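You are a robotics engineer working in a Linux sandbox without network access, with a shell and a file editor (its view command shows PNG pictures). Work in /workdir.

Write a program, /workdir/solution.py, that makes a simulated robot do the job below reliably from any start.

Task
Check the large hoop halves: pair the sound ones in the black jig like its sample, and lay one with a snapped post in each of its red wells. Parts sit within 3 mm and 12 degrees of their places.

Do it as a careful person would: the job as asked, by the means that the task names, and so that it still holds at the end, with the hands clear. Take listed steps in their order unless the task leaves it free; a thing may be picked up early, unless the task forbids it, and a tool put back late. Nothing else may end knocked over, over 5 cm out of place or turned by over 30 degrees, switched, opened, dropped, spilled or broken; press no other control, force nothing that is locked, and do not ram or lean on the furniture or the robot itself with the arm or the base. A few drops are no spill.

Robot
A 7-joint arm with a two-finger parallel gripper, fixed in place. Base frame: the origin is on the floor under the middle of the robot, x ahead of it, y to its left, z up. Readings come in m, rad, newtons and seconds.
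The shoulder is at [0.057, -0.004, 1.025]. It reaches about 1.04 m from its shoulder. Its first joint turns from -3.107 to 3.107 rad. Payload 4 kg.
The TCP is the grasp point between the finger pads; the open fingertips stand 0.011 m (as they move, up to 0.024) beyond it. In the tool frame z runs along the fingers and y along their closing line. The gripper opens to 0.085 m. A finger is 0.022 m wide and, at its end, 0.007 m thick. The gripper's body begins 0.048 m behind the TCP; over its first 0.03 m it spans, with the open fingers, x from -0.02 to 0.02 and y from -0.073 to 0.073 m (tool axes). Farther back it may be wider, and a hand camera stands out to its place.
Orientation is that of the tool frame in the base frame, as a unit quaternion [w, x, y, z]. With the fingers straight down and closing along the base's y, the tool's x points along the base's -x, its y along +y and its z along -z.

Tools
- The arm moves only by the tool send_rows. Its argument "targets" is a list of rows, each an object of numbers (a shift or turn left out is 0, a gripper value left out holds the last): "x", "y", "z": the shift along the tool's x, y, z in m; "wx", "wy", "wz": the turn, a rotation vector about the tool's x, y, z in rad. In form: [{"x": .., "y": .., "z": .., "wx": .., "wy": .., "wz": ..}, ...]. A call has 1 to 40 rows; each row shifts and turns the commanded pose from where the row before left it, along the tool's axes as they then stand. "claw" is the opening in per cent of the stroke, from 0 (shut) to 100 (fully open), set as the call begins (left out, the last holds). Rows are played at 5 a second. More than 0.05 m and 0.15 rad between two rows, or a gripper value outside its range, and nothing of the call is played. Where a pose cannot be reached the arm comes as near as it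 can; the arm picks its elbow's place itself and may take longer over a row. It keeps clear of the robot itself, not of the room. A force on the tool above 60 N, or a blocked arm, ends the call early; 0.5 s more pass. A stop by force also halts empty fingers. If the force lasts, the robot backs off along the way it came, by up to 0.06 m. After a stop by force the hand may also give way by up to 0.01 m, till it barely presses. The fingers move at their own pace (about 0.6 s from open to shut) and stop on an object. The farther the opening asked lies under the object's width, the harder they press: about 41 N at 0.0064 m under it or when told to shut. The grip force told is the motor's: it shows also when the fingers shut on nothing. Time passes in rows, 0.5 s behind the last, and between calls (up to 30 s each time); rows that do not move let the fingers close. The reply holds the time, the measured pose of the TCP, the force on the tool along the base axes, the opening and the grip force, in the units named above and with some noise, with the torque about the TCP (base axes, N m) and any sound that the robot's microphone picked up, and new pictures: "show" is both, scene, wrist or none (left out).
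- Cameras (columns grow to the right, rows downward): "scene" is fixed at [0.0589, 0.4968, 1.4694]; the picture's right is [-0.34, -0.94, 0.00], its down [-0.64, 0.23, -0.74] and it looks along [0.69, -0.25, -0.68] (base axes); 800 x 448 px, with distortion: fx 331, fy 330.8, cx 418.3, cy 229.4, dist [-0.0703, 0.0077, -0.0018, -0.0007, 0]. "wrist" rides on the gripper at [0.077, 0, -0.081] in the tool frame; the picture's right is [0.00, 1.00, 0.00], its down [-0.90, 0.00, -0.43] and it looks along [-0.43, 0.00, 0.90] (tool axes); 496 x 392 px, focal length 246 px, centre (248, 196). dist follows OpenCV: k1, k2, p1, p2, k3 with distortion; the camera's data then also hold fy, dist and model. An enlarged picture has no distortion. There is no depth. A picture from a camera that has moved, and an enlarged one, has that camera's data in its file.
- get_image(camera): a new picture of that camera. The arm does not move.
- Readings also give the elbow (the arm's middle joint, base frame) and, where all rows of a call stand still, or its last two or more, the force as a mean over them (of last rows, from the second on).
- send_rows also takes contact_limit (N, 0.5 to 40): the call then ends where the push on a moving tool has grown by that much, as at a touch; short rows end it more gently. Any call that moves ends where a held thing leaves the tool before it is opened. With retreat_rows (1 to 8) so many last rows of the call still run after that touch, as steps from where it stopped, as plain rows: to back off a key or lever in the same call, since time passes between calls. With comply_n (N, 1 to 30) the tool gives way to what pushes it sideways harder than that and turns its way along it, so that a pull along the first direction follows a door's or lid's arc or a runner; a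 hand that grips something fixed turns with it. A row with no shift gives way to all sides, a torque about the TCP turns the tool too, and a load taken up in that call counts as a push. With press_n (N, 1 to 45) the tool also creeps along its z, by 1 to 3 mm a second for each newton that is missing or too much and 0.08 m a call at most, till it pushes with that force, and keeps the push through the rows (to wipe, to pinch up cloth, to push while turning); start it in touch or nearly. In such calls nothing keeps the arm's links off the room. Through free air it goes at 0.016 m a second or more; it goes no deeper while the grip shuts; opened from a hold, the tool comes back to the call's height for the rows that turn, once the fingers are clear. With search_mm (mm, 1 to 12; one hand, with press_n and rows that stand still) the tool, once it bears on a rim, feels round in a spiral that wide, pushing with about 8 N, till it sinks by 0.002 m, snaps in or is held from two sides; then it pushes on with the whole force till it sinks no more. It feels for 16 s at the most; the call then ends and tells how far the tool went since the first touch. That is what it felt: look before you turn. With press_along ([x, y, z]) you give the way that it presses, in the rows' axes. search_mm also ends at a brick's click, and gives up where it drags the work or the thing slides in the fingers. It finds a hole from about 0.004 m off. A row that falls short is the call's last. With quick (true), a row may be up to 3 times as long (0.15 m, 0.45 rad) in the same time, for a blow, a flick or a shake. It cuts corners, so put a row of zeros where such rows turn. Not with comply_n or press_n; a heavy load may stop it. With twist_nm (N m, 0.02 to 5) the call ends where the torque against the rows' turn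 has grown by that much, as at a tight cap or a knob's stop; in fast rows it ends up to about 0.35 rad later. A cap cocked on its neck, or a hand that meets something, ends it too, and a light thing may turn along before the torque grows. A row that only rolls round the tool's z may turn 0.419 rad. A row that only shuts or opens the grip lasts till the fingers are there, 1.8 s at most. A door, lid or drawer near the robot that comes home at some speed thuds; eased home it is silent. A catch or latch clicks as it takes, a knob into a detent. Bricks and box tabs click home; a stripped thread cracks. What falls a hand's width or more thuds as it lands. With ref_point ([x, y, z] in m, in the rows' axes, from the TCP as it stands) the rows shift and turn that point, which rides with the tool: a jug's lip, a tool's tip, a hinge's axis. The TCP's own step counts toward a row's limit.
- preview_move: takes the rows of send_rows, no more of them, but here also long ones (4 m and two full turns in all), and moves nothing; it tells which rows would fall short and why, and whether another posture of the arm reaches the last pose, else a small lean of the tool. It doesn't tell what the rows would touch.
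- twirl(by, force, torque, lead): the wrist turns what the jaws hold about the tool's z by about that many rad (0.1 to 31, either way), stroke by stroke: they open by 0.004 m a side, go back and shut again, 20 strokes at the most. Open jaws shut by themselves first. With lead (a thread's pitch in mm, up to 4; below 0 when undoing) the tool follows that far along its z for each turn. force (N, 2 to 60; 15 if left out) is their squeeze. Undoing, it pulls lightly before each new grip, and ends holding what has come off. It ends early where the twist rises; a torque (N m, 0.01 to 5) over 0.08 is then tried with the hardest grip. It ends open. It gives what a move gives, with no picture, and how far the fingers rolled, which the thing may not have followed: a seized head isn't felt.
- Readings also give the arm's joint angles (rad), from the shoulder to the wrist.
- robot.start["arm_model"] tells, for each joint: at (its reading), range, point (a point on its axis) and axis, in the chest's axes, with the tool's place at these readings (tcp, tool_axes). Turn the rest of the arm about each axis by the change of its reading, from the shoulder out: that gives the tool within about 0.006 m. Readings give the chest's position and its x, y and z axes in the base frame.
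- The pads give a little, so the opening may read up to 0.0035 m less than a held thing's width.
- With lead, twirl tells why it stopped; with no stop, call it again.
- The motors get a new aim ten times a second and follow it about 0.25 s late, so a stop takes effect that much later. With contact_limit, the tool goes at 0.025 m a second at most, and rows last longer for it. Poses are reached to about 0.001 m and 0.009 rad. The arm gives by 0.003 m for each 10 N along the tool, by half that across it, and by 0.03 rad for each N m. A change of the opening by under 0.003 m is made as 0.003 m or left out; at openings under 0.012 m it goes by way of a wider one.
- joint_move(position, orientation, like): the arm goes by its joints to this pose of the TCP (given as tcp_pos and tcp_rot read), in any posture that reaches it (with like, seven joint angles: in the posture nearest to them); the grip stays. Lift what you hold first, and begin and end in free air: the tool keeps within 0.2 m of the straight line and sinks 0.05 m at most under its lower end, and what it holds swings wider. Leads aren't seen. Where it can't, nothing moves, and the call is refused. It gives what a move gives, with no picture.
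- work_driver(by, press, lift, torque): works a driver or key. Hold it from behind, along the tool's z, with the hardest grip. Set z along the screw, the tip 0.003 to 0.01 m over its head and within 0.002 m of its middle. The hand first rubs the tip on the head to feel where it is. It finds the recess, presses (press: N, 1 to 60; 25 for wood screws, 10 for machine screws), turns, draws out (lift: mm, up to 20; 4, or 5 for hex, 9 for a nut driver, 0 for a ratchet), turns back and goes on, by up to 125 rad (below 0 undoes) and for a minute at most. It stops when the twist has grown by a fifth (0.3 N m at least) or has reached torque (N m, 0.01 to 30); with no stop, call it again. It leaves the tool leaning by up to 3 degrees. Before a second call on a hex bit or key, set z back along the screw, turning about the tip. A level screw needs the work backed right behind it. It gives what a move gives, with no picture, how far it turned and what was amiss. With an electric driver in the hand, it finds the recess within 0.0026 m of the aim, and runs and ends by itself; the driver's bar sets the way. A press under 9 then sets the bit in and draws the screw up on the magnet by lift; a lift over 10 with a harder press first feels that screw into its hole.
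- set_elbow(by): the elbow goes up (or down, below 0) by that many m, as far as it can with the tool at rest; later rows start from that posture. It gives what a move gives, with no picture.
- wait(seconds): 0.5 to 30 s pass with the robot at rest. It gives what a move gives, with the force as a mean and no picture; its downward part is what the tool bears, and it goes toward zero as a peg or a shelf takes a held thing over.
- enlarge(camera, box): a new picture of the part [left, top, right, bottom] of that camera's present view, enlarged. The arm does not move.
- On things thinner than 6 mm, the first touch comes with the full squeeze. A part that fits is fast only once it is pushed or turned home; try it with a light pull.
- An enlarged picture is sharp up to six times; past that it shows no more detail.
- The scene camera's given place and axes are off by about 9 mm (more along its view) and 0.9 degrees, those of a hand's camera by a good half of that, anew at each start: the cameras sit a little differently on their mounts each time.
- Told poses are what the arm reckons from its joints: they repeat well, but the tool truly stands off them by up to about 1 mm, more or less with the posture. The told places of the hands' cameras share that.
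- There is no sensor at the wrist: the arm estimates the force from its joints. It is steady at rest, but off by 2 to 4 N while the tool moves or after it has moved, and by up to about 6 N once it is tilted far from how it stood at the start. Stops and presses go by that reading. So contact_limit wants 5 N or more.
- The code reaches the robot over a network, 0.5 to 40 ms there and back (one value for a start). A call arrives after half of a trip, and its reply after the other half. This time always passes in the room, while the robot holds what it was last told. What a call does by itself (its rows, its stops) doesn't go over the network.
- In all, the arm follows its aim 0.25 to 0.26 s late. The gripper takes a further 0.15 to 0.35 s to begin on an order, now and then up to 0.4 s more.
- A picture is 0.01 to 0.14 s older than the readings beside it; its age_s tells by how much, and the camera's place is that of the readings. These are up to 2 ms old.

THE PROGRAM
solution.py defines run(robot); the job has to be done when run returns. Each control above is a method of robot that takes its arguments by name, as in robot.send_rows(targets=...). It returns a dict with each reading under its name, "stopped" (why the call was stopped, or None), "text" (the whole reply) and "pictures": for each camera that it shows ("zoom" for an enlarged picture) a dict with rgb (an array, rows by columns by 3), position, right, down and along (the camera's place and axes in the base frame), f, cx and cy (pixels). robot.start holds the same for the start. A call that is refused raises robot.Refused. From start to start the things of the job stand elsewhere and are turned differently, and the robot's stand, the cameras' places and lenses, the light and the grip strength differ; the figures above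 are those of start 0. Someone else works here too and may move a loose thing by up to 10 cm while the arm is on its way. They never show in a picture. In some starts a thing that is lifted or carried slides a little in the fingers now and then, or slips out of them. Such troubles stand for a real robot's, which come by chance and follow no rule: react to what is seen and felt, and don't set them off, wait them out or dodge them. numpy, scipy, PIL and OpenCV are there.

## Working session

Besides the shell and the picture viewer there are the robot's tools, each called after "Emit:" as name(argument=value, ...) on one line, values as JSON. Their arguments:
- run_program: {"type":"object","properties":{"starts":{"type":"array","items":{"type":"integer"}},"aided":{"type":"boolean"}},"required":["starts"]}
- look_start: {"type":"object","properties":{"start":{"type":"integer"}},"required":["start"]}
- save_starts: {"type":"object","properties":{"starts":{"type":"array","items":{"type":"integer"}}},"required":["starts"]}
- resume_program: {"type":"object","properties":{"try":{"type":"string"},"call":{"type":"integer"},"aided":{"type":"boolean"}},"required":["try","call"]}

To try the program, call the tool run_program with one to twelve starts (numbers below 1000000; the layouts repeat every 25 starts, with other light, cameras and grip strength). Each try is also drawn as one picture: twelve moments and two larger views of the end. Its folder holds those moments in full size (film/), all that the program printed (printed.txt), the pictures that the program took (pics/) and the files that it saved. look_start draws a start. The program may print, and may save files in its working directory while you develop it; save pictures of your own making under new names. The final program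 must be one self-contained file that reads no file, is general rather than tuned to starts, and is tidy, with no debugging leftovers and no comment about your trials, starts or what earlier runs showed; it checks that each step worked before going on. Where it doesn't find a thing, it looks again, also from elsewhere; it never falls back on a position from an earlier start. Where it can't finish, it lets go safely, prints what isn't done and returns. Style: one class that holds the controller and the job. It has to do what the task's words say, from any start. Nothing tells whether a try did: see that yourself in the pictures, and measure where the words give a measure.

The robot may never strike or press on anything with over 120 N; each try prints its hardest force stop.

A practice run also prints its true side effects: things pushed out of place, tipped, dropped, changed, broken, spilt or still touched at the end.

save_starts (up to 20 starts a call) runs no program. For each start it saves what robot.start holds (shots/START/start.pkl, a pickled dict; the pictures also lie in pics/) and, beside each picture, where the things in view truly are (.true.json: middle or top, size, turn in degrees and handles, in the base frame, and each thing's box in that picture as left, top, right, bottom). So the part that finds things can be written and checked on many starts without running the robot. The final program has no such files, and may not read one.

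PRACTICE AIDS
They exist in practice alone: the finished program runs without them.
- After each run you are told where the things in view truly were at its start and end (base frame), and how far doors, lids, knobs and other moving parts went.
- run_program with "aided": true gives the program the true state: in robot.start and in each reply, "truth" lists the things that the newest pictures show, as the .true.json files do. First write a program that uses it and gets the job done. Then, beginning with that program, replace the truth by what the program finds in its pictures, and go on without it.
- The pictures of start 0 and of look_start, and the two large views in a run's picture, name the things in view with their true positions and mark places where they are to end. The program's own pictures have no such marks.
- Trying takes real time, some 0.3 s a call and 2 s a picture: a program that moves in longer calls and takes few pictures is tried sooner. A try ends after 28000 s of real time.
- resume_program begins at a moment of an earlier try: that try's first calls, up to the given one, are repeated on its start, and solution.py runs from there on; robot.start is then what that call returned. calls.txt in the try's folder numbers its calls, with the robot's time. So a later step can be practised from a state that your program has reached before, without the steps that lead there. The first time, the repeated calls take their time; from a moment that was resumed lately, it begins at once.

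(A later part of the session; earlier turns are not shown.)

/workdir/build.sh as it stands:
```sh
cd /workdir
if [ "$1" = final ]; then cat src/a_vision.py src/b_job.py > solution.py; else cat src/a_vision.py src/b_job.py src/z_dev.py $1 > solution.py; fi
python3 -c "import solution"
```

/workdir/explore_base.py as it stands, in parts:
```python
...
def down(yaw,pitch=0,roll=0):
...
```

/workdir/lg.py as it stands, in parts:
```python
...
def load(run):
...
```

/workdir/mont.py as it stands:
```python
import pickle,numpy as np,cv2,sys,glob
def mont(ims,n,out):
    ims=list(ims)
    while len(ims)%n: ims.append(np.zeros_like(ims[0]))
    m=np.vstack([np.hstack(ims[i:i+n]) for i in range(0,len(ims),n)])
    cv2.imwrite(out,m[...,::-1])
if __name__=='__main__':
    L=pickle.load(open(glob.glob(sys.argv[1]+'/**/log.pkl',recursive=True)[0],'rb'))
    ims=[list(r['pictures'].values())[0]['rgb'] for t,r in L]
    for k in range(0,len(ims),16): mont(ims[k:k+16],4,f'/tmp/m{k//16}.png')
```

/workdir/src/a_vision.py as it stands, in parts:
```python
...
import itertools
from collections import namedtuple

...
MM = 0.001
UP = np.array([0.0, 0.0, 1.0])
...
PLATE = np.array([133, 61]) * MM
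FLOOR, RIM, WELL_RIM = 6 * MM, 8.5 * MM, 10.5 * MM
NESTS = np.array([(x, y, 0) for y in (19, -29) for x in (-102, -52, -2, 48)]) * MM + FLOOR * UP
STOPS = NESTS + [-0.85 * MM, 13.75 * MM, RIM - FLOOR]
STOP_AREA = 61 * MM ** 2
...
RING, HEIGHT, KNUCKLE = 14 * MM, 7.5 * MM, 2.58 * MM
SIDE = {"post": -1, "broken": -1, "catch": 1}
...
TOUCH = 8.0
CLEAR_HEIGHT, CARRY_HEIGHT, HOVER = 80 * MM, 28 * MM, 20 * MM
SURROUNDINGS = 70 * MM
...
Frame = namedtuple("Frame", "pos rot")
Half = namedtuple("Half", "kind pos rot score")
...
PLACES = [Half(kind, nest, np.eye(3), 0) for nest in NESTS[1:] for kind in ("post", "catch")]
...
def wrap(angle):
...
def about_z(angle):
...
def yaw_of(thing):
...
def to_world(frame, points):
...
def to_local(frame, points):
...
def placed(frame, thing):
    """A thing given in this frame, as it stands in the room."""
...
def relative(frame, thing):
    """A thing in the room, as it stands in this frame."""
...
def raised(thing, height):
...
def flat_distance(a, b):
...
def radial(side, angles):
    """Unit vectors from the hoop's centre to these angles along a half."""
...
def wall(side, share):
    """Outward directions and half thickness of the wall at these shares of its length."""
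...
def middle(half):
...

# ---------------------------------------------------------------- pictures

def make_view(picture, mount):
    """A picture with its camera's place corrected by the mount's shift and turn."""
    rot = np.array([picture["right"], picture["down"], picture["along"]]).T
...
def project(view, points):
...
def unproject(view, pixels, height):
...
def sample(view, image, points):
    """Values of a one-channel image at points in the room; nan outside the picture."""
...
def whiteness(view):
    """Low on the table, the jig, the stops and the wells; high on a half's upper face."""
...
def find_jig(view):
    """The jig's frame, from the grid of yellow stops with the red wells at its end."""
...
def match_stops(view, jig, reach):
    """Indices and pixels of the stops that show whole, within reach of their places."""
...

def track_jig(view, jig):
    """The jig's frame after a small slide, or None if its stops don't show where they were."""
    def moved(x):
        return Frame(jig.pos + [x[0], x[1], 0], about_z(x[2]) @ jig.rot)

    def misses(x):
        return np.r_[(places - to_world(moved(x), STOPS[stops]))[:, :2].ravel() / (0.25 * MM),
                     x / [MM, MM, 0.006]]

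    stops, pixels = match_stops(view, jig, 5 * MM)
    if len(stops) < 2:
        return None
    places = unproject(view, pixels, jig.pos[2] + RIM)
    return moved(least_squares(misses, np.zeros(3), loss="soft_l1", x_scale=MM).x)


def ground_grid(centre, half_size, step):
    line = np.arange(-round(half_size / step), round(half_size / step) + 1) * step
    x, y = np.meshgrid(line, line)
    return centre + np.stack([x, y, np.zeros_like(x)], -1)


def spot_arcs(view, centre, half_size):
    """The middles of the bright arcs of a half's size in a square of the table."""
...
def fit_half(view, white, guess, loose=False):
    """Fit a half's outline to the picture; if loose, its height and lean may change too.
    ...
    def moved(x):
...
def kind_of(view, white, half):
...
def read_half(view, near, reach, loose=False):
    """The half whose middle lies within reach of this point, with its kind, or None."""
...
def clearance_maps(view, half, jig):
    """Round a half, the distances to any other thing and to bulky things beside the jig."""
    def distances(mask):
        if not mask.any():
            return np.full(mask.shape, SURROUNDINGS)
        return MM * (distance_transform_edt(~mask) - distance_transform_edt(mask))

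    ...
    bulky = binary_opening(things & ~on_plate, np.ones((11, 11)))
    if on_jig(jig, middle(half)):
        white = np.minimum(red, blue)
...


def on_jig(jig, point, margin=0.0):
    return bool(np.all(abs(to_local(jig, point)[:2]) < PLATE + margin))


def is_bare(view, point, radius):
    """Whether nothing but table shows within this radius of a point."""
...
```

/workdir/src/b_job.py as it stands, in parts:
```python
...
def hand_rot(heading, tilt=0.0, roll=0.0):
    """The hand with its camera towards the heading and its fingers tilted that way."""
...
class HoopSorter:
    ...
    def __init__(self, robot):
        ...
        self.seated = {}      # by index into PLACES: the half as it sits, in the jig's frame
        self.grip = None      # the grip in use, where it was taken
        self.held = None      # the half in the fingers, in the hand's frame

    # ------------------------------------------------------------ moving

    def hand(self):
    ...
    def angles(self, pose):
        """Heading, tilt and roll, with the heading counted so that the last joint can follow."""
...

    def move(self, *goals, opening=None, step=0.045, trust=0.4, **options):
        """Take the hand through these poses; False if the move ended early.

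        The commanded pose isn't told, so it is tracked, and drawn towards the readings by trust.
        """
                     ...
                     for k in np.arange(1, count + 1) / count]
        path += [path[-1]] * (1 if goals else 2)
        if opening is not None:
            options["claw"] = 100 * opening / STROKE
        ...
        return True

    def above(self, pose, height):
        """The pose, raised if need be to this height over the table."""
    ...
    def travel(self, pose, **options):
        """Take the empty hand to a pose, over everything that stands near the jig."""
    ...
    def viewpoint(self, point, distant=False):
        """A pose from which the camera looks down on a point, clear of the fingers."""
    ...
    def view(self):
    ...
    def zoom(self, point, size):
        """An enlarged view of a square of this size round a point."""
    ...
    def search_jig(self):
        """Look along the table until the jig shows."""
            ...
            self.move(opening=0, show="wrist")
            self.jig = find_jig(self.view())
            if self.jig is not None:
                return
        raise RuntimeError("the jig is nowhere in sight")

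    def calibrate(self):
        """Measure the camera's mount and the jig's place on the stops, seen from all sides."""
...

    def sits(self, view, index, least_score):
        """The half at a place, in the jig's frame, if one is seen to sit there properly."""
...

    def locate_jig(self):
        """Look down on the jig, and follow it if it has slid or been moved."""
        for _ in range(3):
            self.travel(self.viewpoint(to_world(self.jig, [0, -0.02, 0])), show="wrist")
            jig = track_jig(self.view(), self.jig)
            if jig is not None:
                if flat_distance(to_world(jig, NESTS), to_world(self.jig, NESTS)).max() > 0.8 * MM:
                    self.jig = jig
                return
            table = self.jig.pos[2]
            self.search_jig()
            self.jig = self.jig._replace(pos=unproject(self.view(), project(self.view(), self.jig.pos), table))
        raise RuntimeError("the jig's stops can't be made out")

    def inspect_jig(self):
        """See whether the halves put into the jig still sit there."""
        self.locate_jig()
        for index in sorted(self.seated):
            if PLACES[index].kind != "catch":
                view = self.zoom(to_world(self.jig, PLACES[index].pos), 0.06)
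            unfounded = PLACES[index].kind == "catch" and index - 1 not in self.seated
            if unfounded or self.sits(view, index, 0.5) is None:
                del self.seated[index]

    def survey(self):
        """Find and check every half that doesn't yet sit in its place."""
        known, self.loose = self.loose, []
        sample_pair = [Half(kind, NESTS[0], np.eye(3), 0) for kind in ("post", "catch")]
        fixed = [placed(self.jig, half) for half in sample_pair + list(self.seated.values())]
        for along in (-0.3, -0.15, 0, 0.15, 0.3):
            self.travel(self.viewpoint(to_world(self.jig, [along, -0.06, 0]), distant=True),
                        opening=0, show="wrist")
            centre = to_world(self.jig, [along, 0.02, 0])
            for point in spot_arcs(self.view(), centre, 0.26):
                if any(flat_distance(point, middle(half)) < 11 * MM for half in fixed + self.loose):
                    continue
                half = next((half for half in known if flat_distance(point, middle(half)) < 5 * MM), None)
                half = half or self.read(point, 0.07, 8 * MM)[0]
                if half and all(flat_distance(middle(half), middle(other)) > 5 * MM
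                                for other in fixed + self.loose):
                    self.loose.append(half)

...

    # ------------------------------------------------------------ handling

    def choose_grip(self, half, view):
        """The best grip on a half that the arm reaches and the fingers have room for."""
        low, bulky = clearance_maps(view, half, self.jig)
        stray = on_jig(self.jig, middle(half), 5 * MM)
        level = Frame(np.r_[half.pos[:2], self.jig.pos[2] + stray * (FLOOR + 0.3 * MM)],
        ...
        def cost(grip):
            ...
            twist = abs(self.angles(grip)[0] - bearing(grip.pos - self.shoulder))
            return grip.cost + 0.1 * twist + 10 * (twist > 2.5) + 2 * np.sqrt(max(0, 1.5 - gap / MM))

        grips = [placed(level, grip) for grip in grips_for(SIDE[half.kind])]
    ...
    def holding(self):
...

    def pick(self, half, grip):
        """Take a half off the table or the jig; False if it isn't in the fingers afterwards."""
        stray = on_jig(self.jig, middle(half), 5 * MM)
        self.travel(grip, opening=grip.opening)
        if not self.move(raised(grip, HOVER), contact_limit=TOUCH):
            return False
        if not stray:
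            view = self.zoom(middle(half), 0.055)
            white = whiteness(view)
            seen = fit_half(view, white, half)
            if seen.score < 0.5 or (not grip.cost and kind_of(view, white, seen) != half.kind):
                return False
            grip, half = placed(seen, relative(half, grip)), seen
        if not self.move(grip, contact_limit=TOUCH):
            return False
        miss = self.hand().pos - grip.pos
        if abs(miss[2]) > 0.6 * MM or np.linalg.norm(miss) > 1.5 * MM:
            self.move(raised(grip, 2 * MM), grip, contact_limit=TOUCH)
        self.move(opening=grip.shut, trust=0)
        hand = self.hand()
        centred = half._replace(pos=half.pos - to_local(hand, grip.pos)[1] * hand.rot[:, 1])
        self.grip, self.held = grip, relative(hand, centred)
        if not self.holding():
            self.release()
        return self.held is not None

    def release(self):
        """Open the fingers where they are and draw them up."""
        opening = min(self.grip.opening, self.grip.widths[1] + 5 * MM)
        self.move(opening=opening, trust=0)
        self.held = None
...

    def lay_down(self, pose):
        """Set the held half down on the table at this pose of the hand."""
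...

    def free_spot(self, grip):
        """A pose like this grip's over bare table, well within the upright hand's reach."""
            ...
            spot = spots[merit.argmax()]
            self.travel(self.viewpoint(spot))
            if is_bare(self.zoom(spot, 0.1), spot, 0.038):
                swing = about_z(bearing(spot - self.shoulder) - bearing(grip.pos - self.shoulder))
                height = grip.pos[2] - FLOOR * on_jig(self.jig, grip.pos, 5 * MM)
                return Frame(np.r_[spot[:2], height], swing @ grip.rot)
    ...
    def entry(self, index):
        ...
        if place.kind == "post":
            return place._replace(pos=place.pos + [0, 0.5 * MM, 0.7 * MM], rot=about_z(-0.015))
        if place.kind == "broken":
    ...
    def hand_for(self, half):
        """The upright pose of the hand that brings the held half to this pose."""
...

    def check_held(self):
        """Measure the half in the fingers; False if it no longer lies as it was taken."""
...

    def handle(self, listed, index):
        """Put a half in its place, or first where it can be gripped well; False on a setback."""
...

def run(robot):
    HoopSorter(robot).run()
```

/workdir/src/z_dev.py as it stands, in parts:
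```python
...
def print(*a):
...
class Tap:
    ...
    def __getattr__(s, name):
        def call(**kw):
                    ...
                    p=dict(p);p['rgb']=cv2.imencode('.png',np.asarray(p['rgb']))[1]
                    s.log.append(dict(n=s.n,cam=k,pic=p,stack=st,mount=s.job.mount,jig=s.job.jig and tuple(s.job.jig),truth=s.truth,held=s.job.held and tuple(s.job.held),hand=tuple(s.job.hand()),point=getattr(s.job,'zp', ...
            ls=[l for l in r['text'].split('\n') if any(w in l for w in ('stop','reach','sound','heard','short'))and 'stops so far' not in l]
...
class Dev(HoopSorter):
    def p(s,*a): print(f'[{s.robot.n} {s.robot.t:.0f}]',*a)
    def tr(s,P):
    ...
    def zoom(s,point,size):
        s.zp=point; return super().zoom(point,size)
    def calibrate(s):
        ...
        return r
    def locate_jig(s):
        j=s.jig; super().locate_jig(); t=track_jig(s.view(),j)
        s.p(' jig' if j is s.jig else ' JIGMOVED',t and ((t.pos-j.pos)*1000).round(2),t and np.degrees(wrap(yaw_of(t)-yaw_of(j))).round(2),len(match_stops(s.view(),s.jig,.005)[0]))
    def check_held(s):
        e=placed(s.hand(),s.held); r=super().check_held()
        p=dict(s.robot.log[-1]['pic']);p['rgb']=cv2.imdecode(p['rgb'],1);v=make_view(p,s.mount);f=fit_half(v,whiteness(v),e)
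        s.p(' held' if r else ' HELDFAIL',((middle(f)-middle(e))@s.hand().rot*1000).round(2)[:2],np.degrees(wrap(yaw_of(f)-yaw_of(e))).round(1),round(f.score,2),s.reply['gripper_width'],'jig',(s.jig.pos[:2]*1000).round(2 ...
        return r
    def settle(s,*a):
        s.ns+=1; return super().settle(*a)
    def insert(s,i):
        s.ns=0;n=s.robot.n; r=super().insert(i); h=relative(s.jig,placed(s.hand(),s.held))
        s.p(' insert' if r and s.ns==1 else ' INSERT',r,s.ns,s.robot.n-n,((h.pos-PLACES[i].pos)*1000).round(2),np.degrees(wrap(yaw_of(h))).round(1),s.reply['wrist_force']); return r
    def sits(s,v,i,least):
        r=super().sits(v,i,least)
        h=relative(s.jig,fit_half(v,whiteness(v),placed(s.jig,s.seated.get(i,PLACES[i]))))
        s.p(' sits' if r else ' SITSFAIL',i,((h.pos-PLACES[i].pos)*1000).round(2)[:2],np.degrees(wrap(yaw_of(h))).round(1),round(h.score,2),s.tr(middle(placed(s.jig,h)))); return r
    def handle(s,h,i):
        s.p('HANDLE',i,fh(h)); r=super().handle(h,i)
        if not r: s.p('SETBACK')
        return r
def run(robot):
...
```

```bash
cd /workdir && cat > t12.py <<'E'
from lg import *
import time
NEST_WALLS=((10.25*MM,1),(17.15*MM,-1),(19.9*MM,1))
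def align(view, jig):
    points, normals = [], []
    for nest, (radius, facing) in itertools.product(to_world(jig, NESTS), NEST_WALLS):
        out = radial(1, np.linspace(0, 2 * np.pi, 48, endpoint=False))
        foot = nest + radius * out
        shows = facing * ((view.pos - foot) * out).sum(1) > 0.02
        points += [foot + (RIM - FLOOR) * UP, foot[shows]]
        normals += [facing * out, -facing * out[shows]]
    points, normals = np.vstack(points), np.vstack(normals)
    grey = cv2.GaussianBlur(view.rgb.astype(np.float32).max(2), (0, 0), 1.0)
    grey = np.log(np.minimum(grey, np.percentile(grey, 60)) + 8)
    seen = np.isfinite(sample(view, grey, points))
    shifts = ground_grid(np.zeros(3), 1.8 * MM, 0.12 * MM).reshape(-1, 1, 3)
    lit, dark = (sample(view, grey, shifts + (points + side * 0.2 * MM * normals)[seen]) for side in (-1, 1))
    scores = np.nansum(np.tanh((lit - dark) / 0.25), 1)
    return shifts[scores.argmax(), 0], scores.max(), seen.sum(), np.sum(np.sort(scores)[-1]-scores<2)
R={}
for st in '02345678':
    cnt={}
    for e in load('10:'+st):
        if e['stack'] and e['stack'][0] in ('put','check_held') and e['cam']=='zoom':
            j=e['jig'];p=to_local(j,e['point']);k=flat_distance(NESTS,p).argmin();v=e['view']
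            kind='catch' if k in cnt else 'post'
            if flat_distance(NESTS[k],p)>.02: kind='well'
            if e['stack'][0]=='put': cnt[k]=1
            s,sc,n,w=align(v,j);f=max(align(v,j._replace(pos=j.pos+d))[1] for d in ([.006,.007,0],[-.012,.003,0]))
            R.setdefault((kind,e['stack'][0]),[]).append([*(s@j.rot/MM)[:2],sc,f,n,w,int(st),e['n']])
for k,x in R.items():
    x=np.array(x);print(k,len(x));print(np.array([x.min(0),x.mean(0),x.max(0),x.std(0)]).round(2)[:,:6]);print(x[np.argsort(x[:,2])[:3]])
E
python3 t12.py
```

```text
('post', 'check_held') 57
[[ -0.72  -0.96  33.94   5.65 163.     1.  ]
 [  0.09  -0.09  56.44  11.12 263.54   4.21]
 [  0.96   0.72  74.65  20.14 355.    11.  ]
 [  0.41   0.33   8.67   3.48  45.05   2.08]]
[[ -0.24   -0.24   33.935  11.913 222.      7.      0.    118.   ]
 [ -0.12   -0.36   42.382  10.323 247.      8.      3.    304.   ]
 [  0.96   -0.239  43.379   6.878 163.      4.      3.    176.   ]]
('post', 'put') 56
[[ -0.72  -0.36  48.06   5.2  220.     1.  ]
 [  0.06   0.14  72.12  11.45 246.48   2.95]
 [  0.96   1.2   90.7   20.15 274.     7.  ]
 [  0.4    0.29   9.05   3.44  14.43   1.23]]
[[ -0.481   0.719  48.062   9.128 230.      4.      3.    358.   ]
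 [ -0.72   -0.24   53.627  14.101 226.      4.      0.    128.   ]
 [ -0.243   0.599  54.224  11.756 233.      5.      5.    349.   ]]
('catch', 'check_held') 57
[[ -1.08  -0.6   21.49   6.5  159.     2.  ]
 [ -0.13   0.13  47.81  11.29 263.49   4.86]
 [  1.08   0.96  74.93  21.88 343.    13.  ]
 [  0.48   0.34  14.22   2.99  47.73   2.17]]
[[ -0.48    0.48   21.489   7.618 164.      8.      0.    298.   ]
 [  0.6     0.     24.597  10.916 238.      6.      8.    203.   ]
 [ -1.08   -0.12   24.915   8.026 188.      3.      8.    170.   ]]
('catch', 'put') 56
[[ -1.08  -0.84  28.33   5.51 217.     1.  ]
 [ -0.13   0.12  53.5   11.72 249.11   3.41]
 [  0.6    0.84  80.05  21.22 279.    10.  ]
 [  0.27   0.29  12.45   4.83  17.03   2.02]]
[[ -0.72    0.241  28.332   6.761 236.      5.      4.    223.   ]
 [  0.6    -0.121  29.54    7.289 234.      9.      2.    176.   ]
 [ -0.119   0.121  31.491   9.709 279.      6.      6.    231.   ]]
('well', 'check_held') 17
[[ -0.48  -1.8    0.     0.     0.     7.  ]
 [  0.32  -0.27  12.6    2.35  55.12 180.18]
 [  1.8    0.72  18.45   5.    93.   961.  ]
 [  0.72   0.8    6.01   1.37  29.25 361.49]]
[[  1.8    -1.8     0.      0.      0.    961.      0.    314.   ]
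 [  1.798  -1.802   0.      0.      0.    961.      0.    332.   ]
 [  1.798  -1.802   0.      0.      0.    961.      2.    347.   ]]
('well', 'put') 16
[[  0.01  -2.55   0.     0.     0.   961.  ]
 [  1.57  -1.89   0.     0.     0.   961.  ]
 [  1.81  -1.79   0.     0.     0.   961.  ]
 [  0.59   0.25   0.     0.     0.     0.  ]]
[[  1.8    -1.8     0.      0.      0.    961.      0.    322.   ]
 [  1.798  -1.802   0.      0.      0.    961.      0.    338.   ]
 [  1.798  -1.802   0.      0.      0.    961.      2.    358.   ]]
```

```bash
cd /workdir && cp -r src src_v1 && python3 - <<'E'
import re
a=open('src/a_vision.py').read()
a=a.replace("from collections import namedtuple","from collections import Counter, namedtuple")
a=a.replace("""STOPS = NESTS""","""BOSS, GROOVE, COLLAR = 10.25 * MM, 17.15 * MM, 19.9 * MM    # radii of a nest's three walls
STOPS = NESTS""")
old=a[a.index("def track_jig"):a.index("def ground_grid")]
new='''def track_jig(view, table):
    """The jig's frame on a table of known height, or None if it doesn't show."""
    def misses(x):
        return (places - to_world(unpack(x), STOPS[stops]))[:, :2].ravel() / (0.25 * MM)

    def unpack(x):
        return Frame(np.r_[x[:2], table], about_z(x[2]))

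    rough = find_jig(view)
    if rough is None:
        return None
    x = np.r_[unproject(view, project(view, rough.pos), table)[:2], yaw_of(rough)]
    stops, pixels = match_stops(view, unpack(x), 6 * MM)
    if len(stops) < 3:
        return None
    places = unproject(view, pixels, table + RIM)
    return unpack(least_squares(misses, x, loss="soft_l1", x_scale=MM).x)


def align_nests(view, jig):
    """The jig's frame, shifted onto the nests' dark walls in a close view, or None."""
    out = radial(1, np.linspace(0, 2 * np.pi, 48, endpoint=False))
    points, normals = [], []
    for nest in to_world(jig, NESTS):
        for radius, facing in ((BOSS, 1), (GROOVE, -1), (COLLAR, 1)):
            foot = nest + radius * out
            shows = facing * ((view.pos - foot) * out).sum(1) > 0.02
            points += [foot + (RIM - FLOOR) * UP, foot[shows]]
            normals += [facing * out, -facing * out[shows]]
    points, normals = np.vstack(points), np.vstack(normals)
    grey = cv2.GaussianBlur(view.rgb.astype(np.float32).max(2), (0, 0), 1.0)
    grey = np.log(np.minimum(grey, np.percentile(grey, 60)) + 8)
    seen = np.isfinite(sample(view, grey, points))
    shifts = ground_grid(np.zeros(3), 1.8 * MM, 0.12 * MM).reshape(-1, 1, 3)
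    lit, dark = (sample(view, grey, shifts + (points + side * 0.2 * MM * normals)[seen])
                 for side in (-1, 1))
    scores = np.nansum(np.tanh(4 * (lit - dark)), 1)
    return Frame(jig.pos + shifts[scores.argmax(), 0], jig.rot) if scores.max() > 20 else None


'''
a=a.replace(old,new)
old=a[a.index("def on_jig"):a.index("def is_bare")]
a=a.replace(old,"")
a=a.replace('''

# ---------------------------------------------------------------- pictures
''','''

def on_jig(jig, half):
    return bool(np.all(abs(to_local(jig, middle(half))[:2]) < PLATE + 5 * MM))


def fits_place(half, place):
    """Whether a half lies at this place and, in a nest, wholly within the groove."""
    out, thick = wall(SIDE[half.kind], np.linspace(0, 1, 15))
    radii = flat_distance(to_world(half, out * RING), place.pos)[:, None]
    overlap = max((radii + thick - GROOVE).max(), (BOSS - radii + thick).max())
    return (flat_distance(middle(half), middle(place)) < 2.4 * MM
            and abs(wrap(yaw_of(half))) < np.radians(9)
            and (place.kind == "broken" or overlap < 0.6 * MM))


# ---------------------------------------------------------------- pictures
''')
a=a.replace("if on_jig(jig, middle(half)):","if on_jig(jig, half):")
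open('src/a_vision.py','w').write(a)

b=open('src/b_job.py').read()
b=b.replace("""        self.held = None      # the half in the fingers, in the hand's frame
""","""        self.held = None      # the half in the fingers, in the hand's frame
        self.misses = []      # grips that failed
        self.jig_fresh = True     # the jig has been located since the last half went in
""")
b=b.replace("        path += [path[-1]] * (1 if goals else 2)\n","        path += [path[-1]] * rest\n")
b=b.replace("step=0.045, trust=0.4, **options","step=0.045, rest=4, trust=0.4, **options")
b=b.replace('''        The commanded pose isn't told''','''        The arm creeps on for a moment after a move, so rest still rows end it.
        The commanded pose isn't told''')
old=b[b.index("    def sits("):b.index("    # ------------------------------------------------------------ handling")]
new='''    def locate_jig(self):
        """Look down on the jig, and follow it if it has slid or been moved."""
        table = self.jig.pos[2]
        for aside in (0, 0.04, -0.04):
            self.travel(self.viewpoint(to_world(self.jig, [aside, -0.02, 0.02])), show="wrist")
            jig = track_jig(self.view(), table)
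            if jig is not None:
                self.jig, self.jig_fresh = jig, True
                return
            self.search_jig()
            self.jig = track_jig(self.view(), table) or self.jig
        raise RuntimeError("the jig's stops can't be made out")

    def check_seats(self, indices):
        """Look closely at one nest or well, and strike off the halves that don't sit in it."""
        view = self.zoom(to_world(self.jig, PLACES[indices[0]].pos + 4 * MM * UP), 0.05)
        jig, white = align_nests(view, self.jig) or self.jig, whiteness(view)
        sound = True
        for index in indices:
            half = relative(jig, fit_half(view, white, placed(jig, self.seated.pop(index))))
            sound = sound and half.score > 0.55 and fits_place(half, PLACES[index])
            if sound:
                self.seated[index] = half
        return sound

    def seated_with(self, index):
        """The seated halves of the nest or well that this place belongs to."""
        return [other for other in sorted(self.seated)
                if flat_distance(PLACES[other].pos, PLACES[index].pos) < MM]

    def inspect_jig(self):
        """Check all placed halves from two opposite sides, which shows one that lies high."""
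        self.locate_jig()
        for heading, backwards in ((np.pi, False), (0, True)):
            firsts = {self.seated_with(index)[0] for index in self.seated}
            for index in sorted(firsts, key=lambda index: PLACES[index].pos[0], reverse=backwards):
                self.move(placed(self.jig, Frame(PLACES[index].pos + 0.04 * UP, hand_rot(heading))),
                          opening=50 * MM, rest=2)
                self.check_seats(self.seated_with(index))

    def read(self, point, size, reach):
        """The half near a point of the table or the jig, or None; and the view of it."""
        stray = np.all(abs(to_local(self.jig, point)[:2]) < PLATE + 5 * MM)
        point = np.r_[point[:2], self.jig.pos[2] + HEIGHT / 2 + stray * (FLOOR + RIM) / 2]
        view = self.zoom(point, size)
        return read_half(view, point, reach, stray), view

    def look_at(self, half):
        self.travel(self.viewpoint(middle(half)), opening=38 * MM, rest=2)
        return self.read(middle(half), 2 * SURROUNDINGS, 6 * MM)

    def sweep(self, depth, spacing):
        """Look along the jig's front from high up, and list the halves that aren't known yet."""
        sample_pair = [Half(kind, NESTS[0], np.eye(3), 0) for kind in ("post", "catch")]
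        fixed = [placed(self.jig, half) for half in sample_pair + list(self.seated.values())]

        def is_new(point, gap):
            return all(flat_distance(point, middle(half)) > gap for half in fixed + self.loose)

        for along in spacing * np.arange(-2, 3):
            self.travel(self.viewpoint(to_world(self.jig, [along, depth, 0]), distant=True),
                        opening=0, rest=1, show="wrist")
            for point in spot_arcs(self.view(), to_world(self.jig, [along, depth + 0.08, 0]), 0.26):
                half = is_new(point, 11 * MM) and self.read(point, 0.07, 8 * MM)[0]
                if half and is_new(middle(half), 5 * MM):
                    self.loose.append(half)

    def survey(self):
        """Find and check every half that doesn't yet sit in its place."""
        def found():
            return Counter(half.kind for half in self.loose)

        wanted = Counter(PLACES[index].kind for index in self.open_places())
        self.loose = []
        for depth, spacing in ((-0.06, 0.15), (-0.15, 0.2), (0.03, 0.12)):
            self.sweep(depth, spacing)
            surplus = found() - wanted
            self.loose = list(filter(None, [self.look_at(half)[0] if half.kind in surplus else half
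                                            for half in self.loose]))
            if not wanted - found():
                break

'''
b=b.replace(old,new)
b=b.replace('''            self.jig = find_jig(self.view())
            if self.jig is not None:
                return
''','''            jig = find_jig(self.view())
            if jig is not None:
                return jig
''').replace("            self.search_jig()\n            if self.calibrate","            self.jig = self.search_jig()\n            if self.calibrate")
b=b.replace("on_jig(self.jig, middle(half), 5 * MM)","on_jig(self.jig, half)")
b=b.replace('''            return grip.cost + 0.1 * twist + 10 * (twist > 2.5) + 2 * np.sqrt(max(0, 1.5 - gap / MM))
''','''            failures = sum(flat_distance(grip.pos, miss.pos) < 4 * MM
                           and abs(grip.rot - miss.rot).max() < 0.2 for miss in self.misses)
            return (grip.cost + 0.1 * twist + 10 * (twist > 2.5) + 2 * failures
                    + 2 * np.sqrt(max(0, 1.5 - gap / MM)))
''')
old=b[b.index("    def pick("):b.index("    def release(")]
new='''    def pick(self, half, grip):
        """Take a half off the table or the jig; False if it isn't in the fingers afterwards."""
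        self.travel(grip, opening=grip.opening, rest=1)
        if not self.move(raised(grip, HOVER), contact_limit=TOUCH):
            return False
        if not on_jig(self.jig, half):
            view = self.zoom(middle(half), 0.055)
            white = whiteness(view)
            seen = fit_half(view, white, half)
            if seen.score < 0.5 or (not grip.cost and kind_of(view, white, seen) != half.kind):
                return False
            grip, half = placed(seen, relative(half, grip)), seen
        arrived = self.move(grip, contact_limit=TOUCH)
        miss = self.hand().pos - grip.pos
        if not arrived:
            if not grip.cost or miss[2] > 4 * MM:
                return False
            self.move(raised(self.aim, 0.8 * MM))
        elif abs(miss[2]) > 0.6 * MM or np.linalg.norm(miss) > 1.5 * MM:
            self.move(raised(grip, 2 * MM), grip, contact_limit=TOUCH)
        self.move(opening=grip.shut, rest=2, trust=0)
        hand = self.hand()
        centred = half._replace(pos=half.pos - to_local(hand, grip.pos)[1] * hand.rot[:, 1])
        self.grip, self.held = grip, relative(hand, centred)
        if not self.holding():
            self.release()
        return self.held is not None

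'''
b=b.replace(old,new)
b=b.replace("self.move(opening=opening, trust=0)","self.move(opening=opening, rest=2, trust=0)")
b=b.replace('''    def free_spot(self, grip):''','''    def free_spot(self, half, grip):''').replace("on_jig(self.jig, grip.pos, 5 * MM)","on_jig(self.jig, half)").replace("self.travel(self.viewpoint(spot))","self.travel(self.viewpoint(spot), rest=1)")
b=b.replace("[0, 0.5 * MM, 0.7 * MM]","[0, 0.35 * MM, 0.7 * MM]")
old=b[b.index("    def check_held("):b.index("\n\ndef run(robot)")]
new='''    def check_held(self, view):
        """Measure the half in the fingers; False if it no longer lies as it was taken."""
        expected = placed(self.hand(), self.held)
        seen = fit_half(view, whiteness(view), expected)
        shift, swing = middle(seen) - middle(expected), wrap(yaw_of(seen) - yaw_of(expected))
        if seen.score < 0.45 or np.linalg.norm(shift) > 1.2 * MM or abs(swing) > 0.08:
            return False
        blend = seen._replace(pos=(seen.pos + expected.pos) / 2,
                              rot=about_z(swing / 2) @ expected.rot)
        self.held = relative(self.hand(), blend)
        return True

    def insert(self, entry):
        """Lower the held half to this pose; False if it keeps meeting something."""
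        for x, y, yaw in ((0, 0, 0), (0, 0, 0), (0.4, 0, 0), (-0.4, 0, 0),
                          (0, 0.4, 0.02), (0, -0.4, -0.02)):
            pose = self.hand_for(placed(entry, Frame(np.array([x, y, 0]) * MM, about_z(yaw))))
            self.settle(raised(pose, 4.3 * MM), self.jig.rot[:, 0])
            if not self.holding():
                return False
            self.move(pose, step=2.5 * MM, rest=2, trust=0)
            if self.hand().pos[2] - pose.pos[2] < 1.1 * MM:
                return True
        return False

    def put(self, index):
        """Bring the held half to its place; False unless it is then seen to sit there."""
        entry = self.entry(index)
        if not self.carry(raised(self.hand_for(placed(self.jig, entry)), 10 * MM)):
            return False
        view = self.zoom(middle(placed(self.hand(), self.held)), 0.045)
        jig = align_nests(view, self.jig)
        if jig is None and entry.kind != "broken" and not self.jig_fresh:
            return False
        if not (self.check_held(view) and self.insert(placed(jig or self.jig, entry))):
            return False
        self.release()
        self.seated[index], self.jig_fresh = PLACES[index], False
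        return self.check_seats(self.seated_with(index))

    # ------------------------------------------------------------ the job

    def open_places(self):
        return [index for index in range(len(PLACES)) if index not in self.seated]

    def next_task(self, in_order):
        """The next half to move and its place, which is None for a stray on the jig."""
        def effort(half):
            gaps = [flat_distance(middle(half), middle(other))
                    for other in self.loose if other is not half]
            return flat_distance(half.pos, self.shoulder) - 5 * min(gaps + [0.06])

        def failures(task):
            return sum(flat_distance(middle(task[0]), miss.pos) < 0.02 for miss in self.misses) // 3

        strays = [half for half in self.loose if on_jig(self.jig, half)]
        others = sorted((half for half in self.loose if not on_jig(self.jig, half)), key=effort)
        tasks = [(half, None) for half in sorted(strays, key=lambda half: half.kind != "catch")]
        pairing = any(PLACES[index].kind != "broken" for index in self.open_places())
        for index in self.open_places():
            place = placed(self.jig, PLACES[index])
            ready = {"post": True, "catch": index - 1 in self.seated,
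                     "broken": not (pairing and in_order)}[place.kind]
            if ready and all(flat_distance(middle(half), place.pos) > 0.04 for half in strays):
                tasks += [(half, index) for half in others if half.kind == place.kind]
        return min(tasks, key=failures, default=None)

    def handle(self, listed, index):
        """Put a half in its place, or first where it can be gripped well.

        False if things may no longer lie as they are listed.
        """
        self.loose = [half for half in self.loose if half is not listed]
        half, view = self.look_at(listed)
        grip = half and self.choose_grip(half, view)
        if grip is None:
            return False
        fetch = grip.cost or index is None
        if not fetch and half.kind != PLACES[index].kind:
            self.loose.append(half)
            return True
        spot = self.free_spot(half, grip) if fetch else grip
        if not self.pick(half, grip):
            self.misses.append(grip)
            return False
        self.grip = self.grip._replace(pos=spot.pos, rot=spot.rot) if fetch else self.grip
        if not fetch and self.put(index):
            return True
        laid = self.lay_down()
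        if laid is not None:
            self.loose.append(laid)
        return bool(fetch) and laid is not None and not on_jig(self.jig, half)

    def work(self):
        for _ in range(3):
            self.jig = self.search_jig()
            if self.calibrate():
                break
        else:
            raise RuntimeError("the jig can't be measured well enough")
        most, fruitless = 0, 0
        while self.open_places() and fruitless < 10:
            self.survey()
            for _ in range(3 * len(PLACES)):
                task = self.next_task(in_order=fruitless < 7)
                if task is None or not self.handle(*task):
                    break
            self.inspect_jig()
            fruitless = 0 if len(self.seated) > most else fruitless + 1
            most = max(most, len(self.seated))

    def withdraw(self):
        """Set down what is still held, and take the hand up and away from the work."""
        if self.jig is not None:
            self.lay_down()
            self.move(self.above(self.aim, 2 * CLEAR_HEIGHT))

    def run(self):
        for step in (self.work, self.withdraw):
            try:
                step()
            except (RuntimeError, ValueError, self.robot.Refused) as trouble:
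                print("Stopped:", trouble)
        missing = Counter(PLACES[index].kind for index in self.open_places())
        for kind, count in missing.items():
            print(f"Not done: {count} of the {kind} halves not in place.")
        if not missing:
            print("All halves are in place.")
'''
b=b.replace(old,new)
old=b[b.index("    def lay_down("):b.index("    def free_spot(")]
new='''    def lay_down(self):
        """Set the held half down on its spot of the table; None if there is none to set down."""
        if self.held is not None:
            self.carry(raised(self.spot, 12 * MM), rest=1)
        if self.held is None:
            return None
        self.move(raised(self.spot, 0.7 * MM), rest=2, contact_limit=TOUCH)
        half = placed(self.hand(), self.held)
        self.release()
        return half

'''
b=b.replace(old,new)
b=b.replace("        spot = self.free_spot(half, grip) if fetch else grip\n","        self.spot = self.free_spot(half, grip) if fetch else grip\n").replace("        self.grip = self.grip._replace(pos=spot.pos, rot=spot.rot) if fetch else self.grip\n","")
b=b.replace("""        self.grip = None      # the grip in use, where it was taken
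""","""        self.grip = None      # the grip in use
        self.spot = None      # a pose of the hand at which the held half can be let go
""")
open('src/b_job.py','w').write(b)

d=open('src/z_dev.py').read()
old=d[d.index("    def locate_jig"):d.index("    def handle")]
new='''    def locate_jig(s):
        j=s.jig; super().locate_jig(); t=s.jig
        s.p(' jig' if flat_distance(t.pos,j.pos)<.001 else ' JIGMOVED',((t.pos-j.pos)*1000).round(2),np.degrees(wrap(yaw_of(t)-yaw_of(j))).round(2),len(match_stops(s.view(),s.jig,.005)[0]))
    def check_held(s,v):
        e=placed(s.hand(),s.held); r=super().check_held(v);f=fit_half(v,whiteness(v),e);a=align_nests(v,s.jig)
        s.p(' held' if r else ' HELDFAIL',((middle(f)-middle(e))@s.hand().rot*1000).round(2)[:2],np.degrees(wrap(yaw_of(f)-yaw_of(e))).round(1),round(f.score,2),s.reply['gripper_width'],'align',a and (to_local(s.jig,a.pos)[:2]*1000).round(2),(middle(e)[2]*1000).round(1),s.tr(middle(e)))
        return r
    def settle(s,*a):
        s.ns+=1; return super().settle(*a)
    def insert(s,e):
        s.ns=0;n=s.robot.n; r=super().insert(e); h=relative(e,placed(s.hand(),s.held))
        s.p(' insert' if r and s.ns==1 else ' INSERT',r,s.ns,s.robot.n-n,(h.pos*1000).round(2),np.degrees(wrap(yaw_of(h))).round(1),s.reply['wrist_force']); return r
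    def check_seats(s,ii):
        b=dict(s.seated); r=super().check_seats(ii); v=s.zv; a=align_nests(v,s.jig); j=a or s.jig
        for i in ii:
            h=relative(j,fit_half(v,whiteness(v),placed(j,b[i])))
            out, thick = wall(SIDE[h.kind], np.linspace(0, 1, 15));radii = flat_distance(to_world(h, out * RING), PLACES[i].pos)[:, None]
            ov = max((radii + thick - GROOVE).max(), (BOSS - radii + thick).max())
            s.p(' sits' if i in s.seated else ' SITSFAIL',i,((h.pos-PLACES[i].pos)*1000).round(2)[:2],np.degrees(wrap(yaw_of(h))).round(1),'sc',round(h.score,2),'ov',round(ov*1000,2),'al',a and (to_local(s.jig,a.pos)[:2]*1000).round(2),s.tr(middle(placed(s.jig,h))))
        return r
'''
d=d.replace(old,new).replace("s.zp=point; return super().zoom(point,size)","s.zp=point; s.zv=super().zoom(point,size); return s.zv")
d=d.replace("point=getattr(s.job,'zp',None))","point=getattr(s.job,'zp',None),seated={k:tuple(v) for k,v in s.job.seated.items()})")
open('src/z_dev.py','w').write(d)
E
cat > src/x2.py <<'E'

class Dev(Dev):
    rng=None; drops=0
    def carry(s,pose,**k):
        s.rng=s.rng or np.random.default_rng(int(abs(s.mount[0])*1e9))
        if not s.grip.cost and inspect.stack(0)[1].function=='put' and s.drops<6 and s.rng.random()<.4:
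            a,b=s.above(s.aim,CARRY_HEIGHT),s.above(pose,CARRY_HEIGHT)
            while True:
                u=min(1,s.rng.random()*1.1); P=a.pos+u*(b.pos-a.pos)
                if np.all(abs(to_local(s.jig,P)[:2])<PLATE+.012): break
            s.move(a,Frame(P,hand_rot(*(s.angles(a)+u*(s.angles(b)-s.angles(a))))),rest=1)
            s.move(b,opening=.04,rest=1); s.move(opening=s.grip.shut,rest=1); s.drops+=1
            s.travel(s.viewpoint(P)); s.zoom(P-.02*UP,.09)
            T=[t for t in s.robot.truth if 'half' in t['name'] and flat_distance(t['centre'],P)<.05 and not(abs(t['centre'][2]-.77)<.0005 and t['tilt']<2 and abs(wrap(np.radians(t['yaw'])-yaw_of(s.jig)))<.1)]
            s.p('!! DROP',s.held.kind,(to_local(s.jig,P)*1000).round(),[(t['name'][:4],t['centre'],t['yaw'],t['tilt']) for t in T])
            s.release(); return False
        return super().carry(pose,**k)
E
sh build.sh
```

```text
(no output)
```

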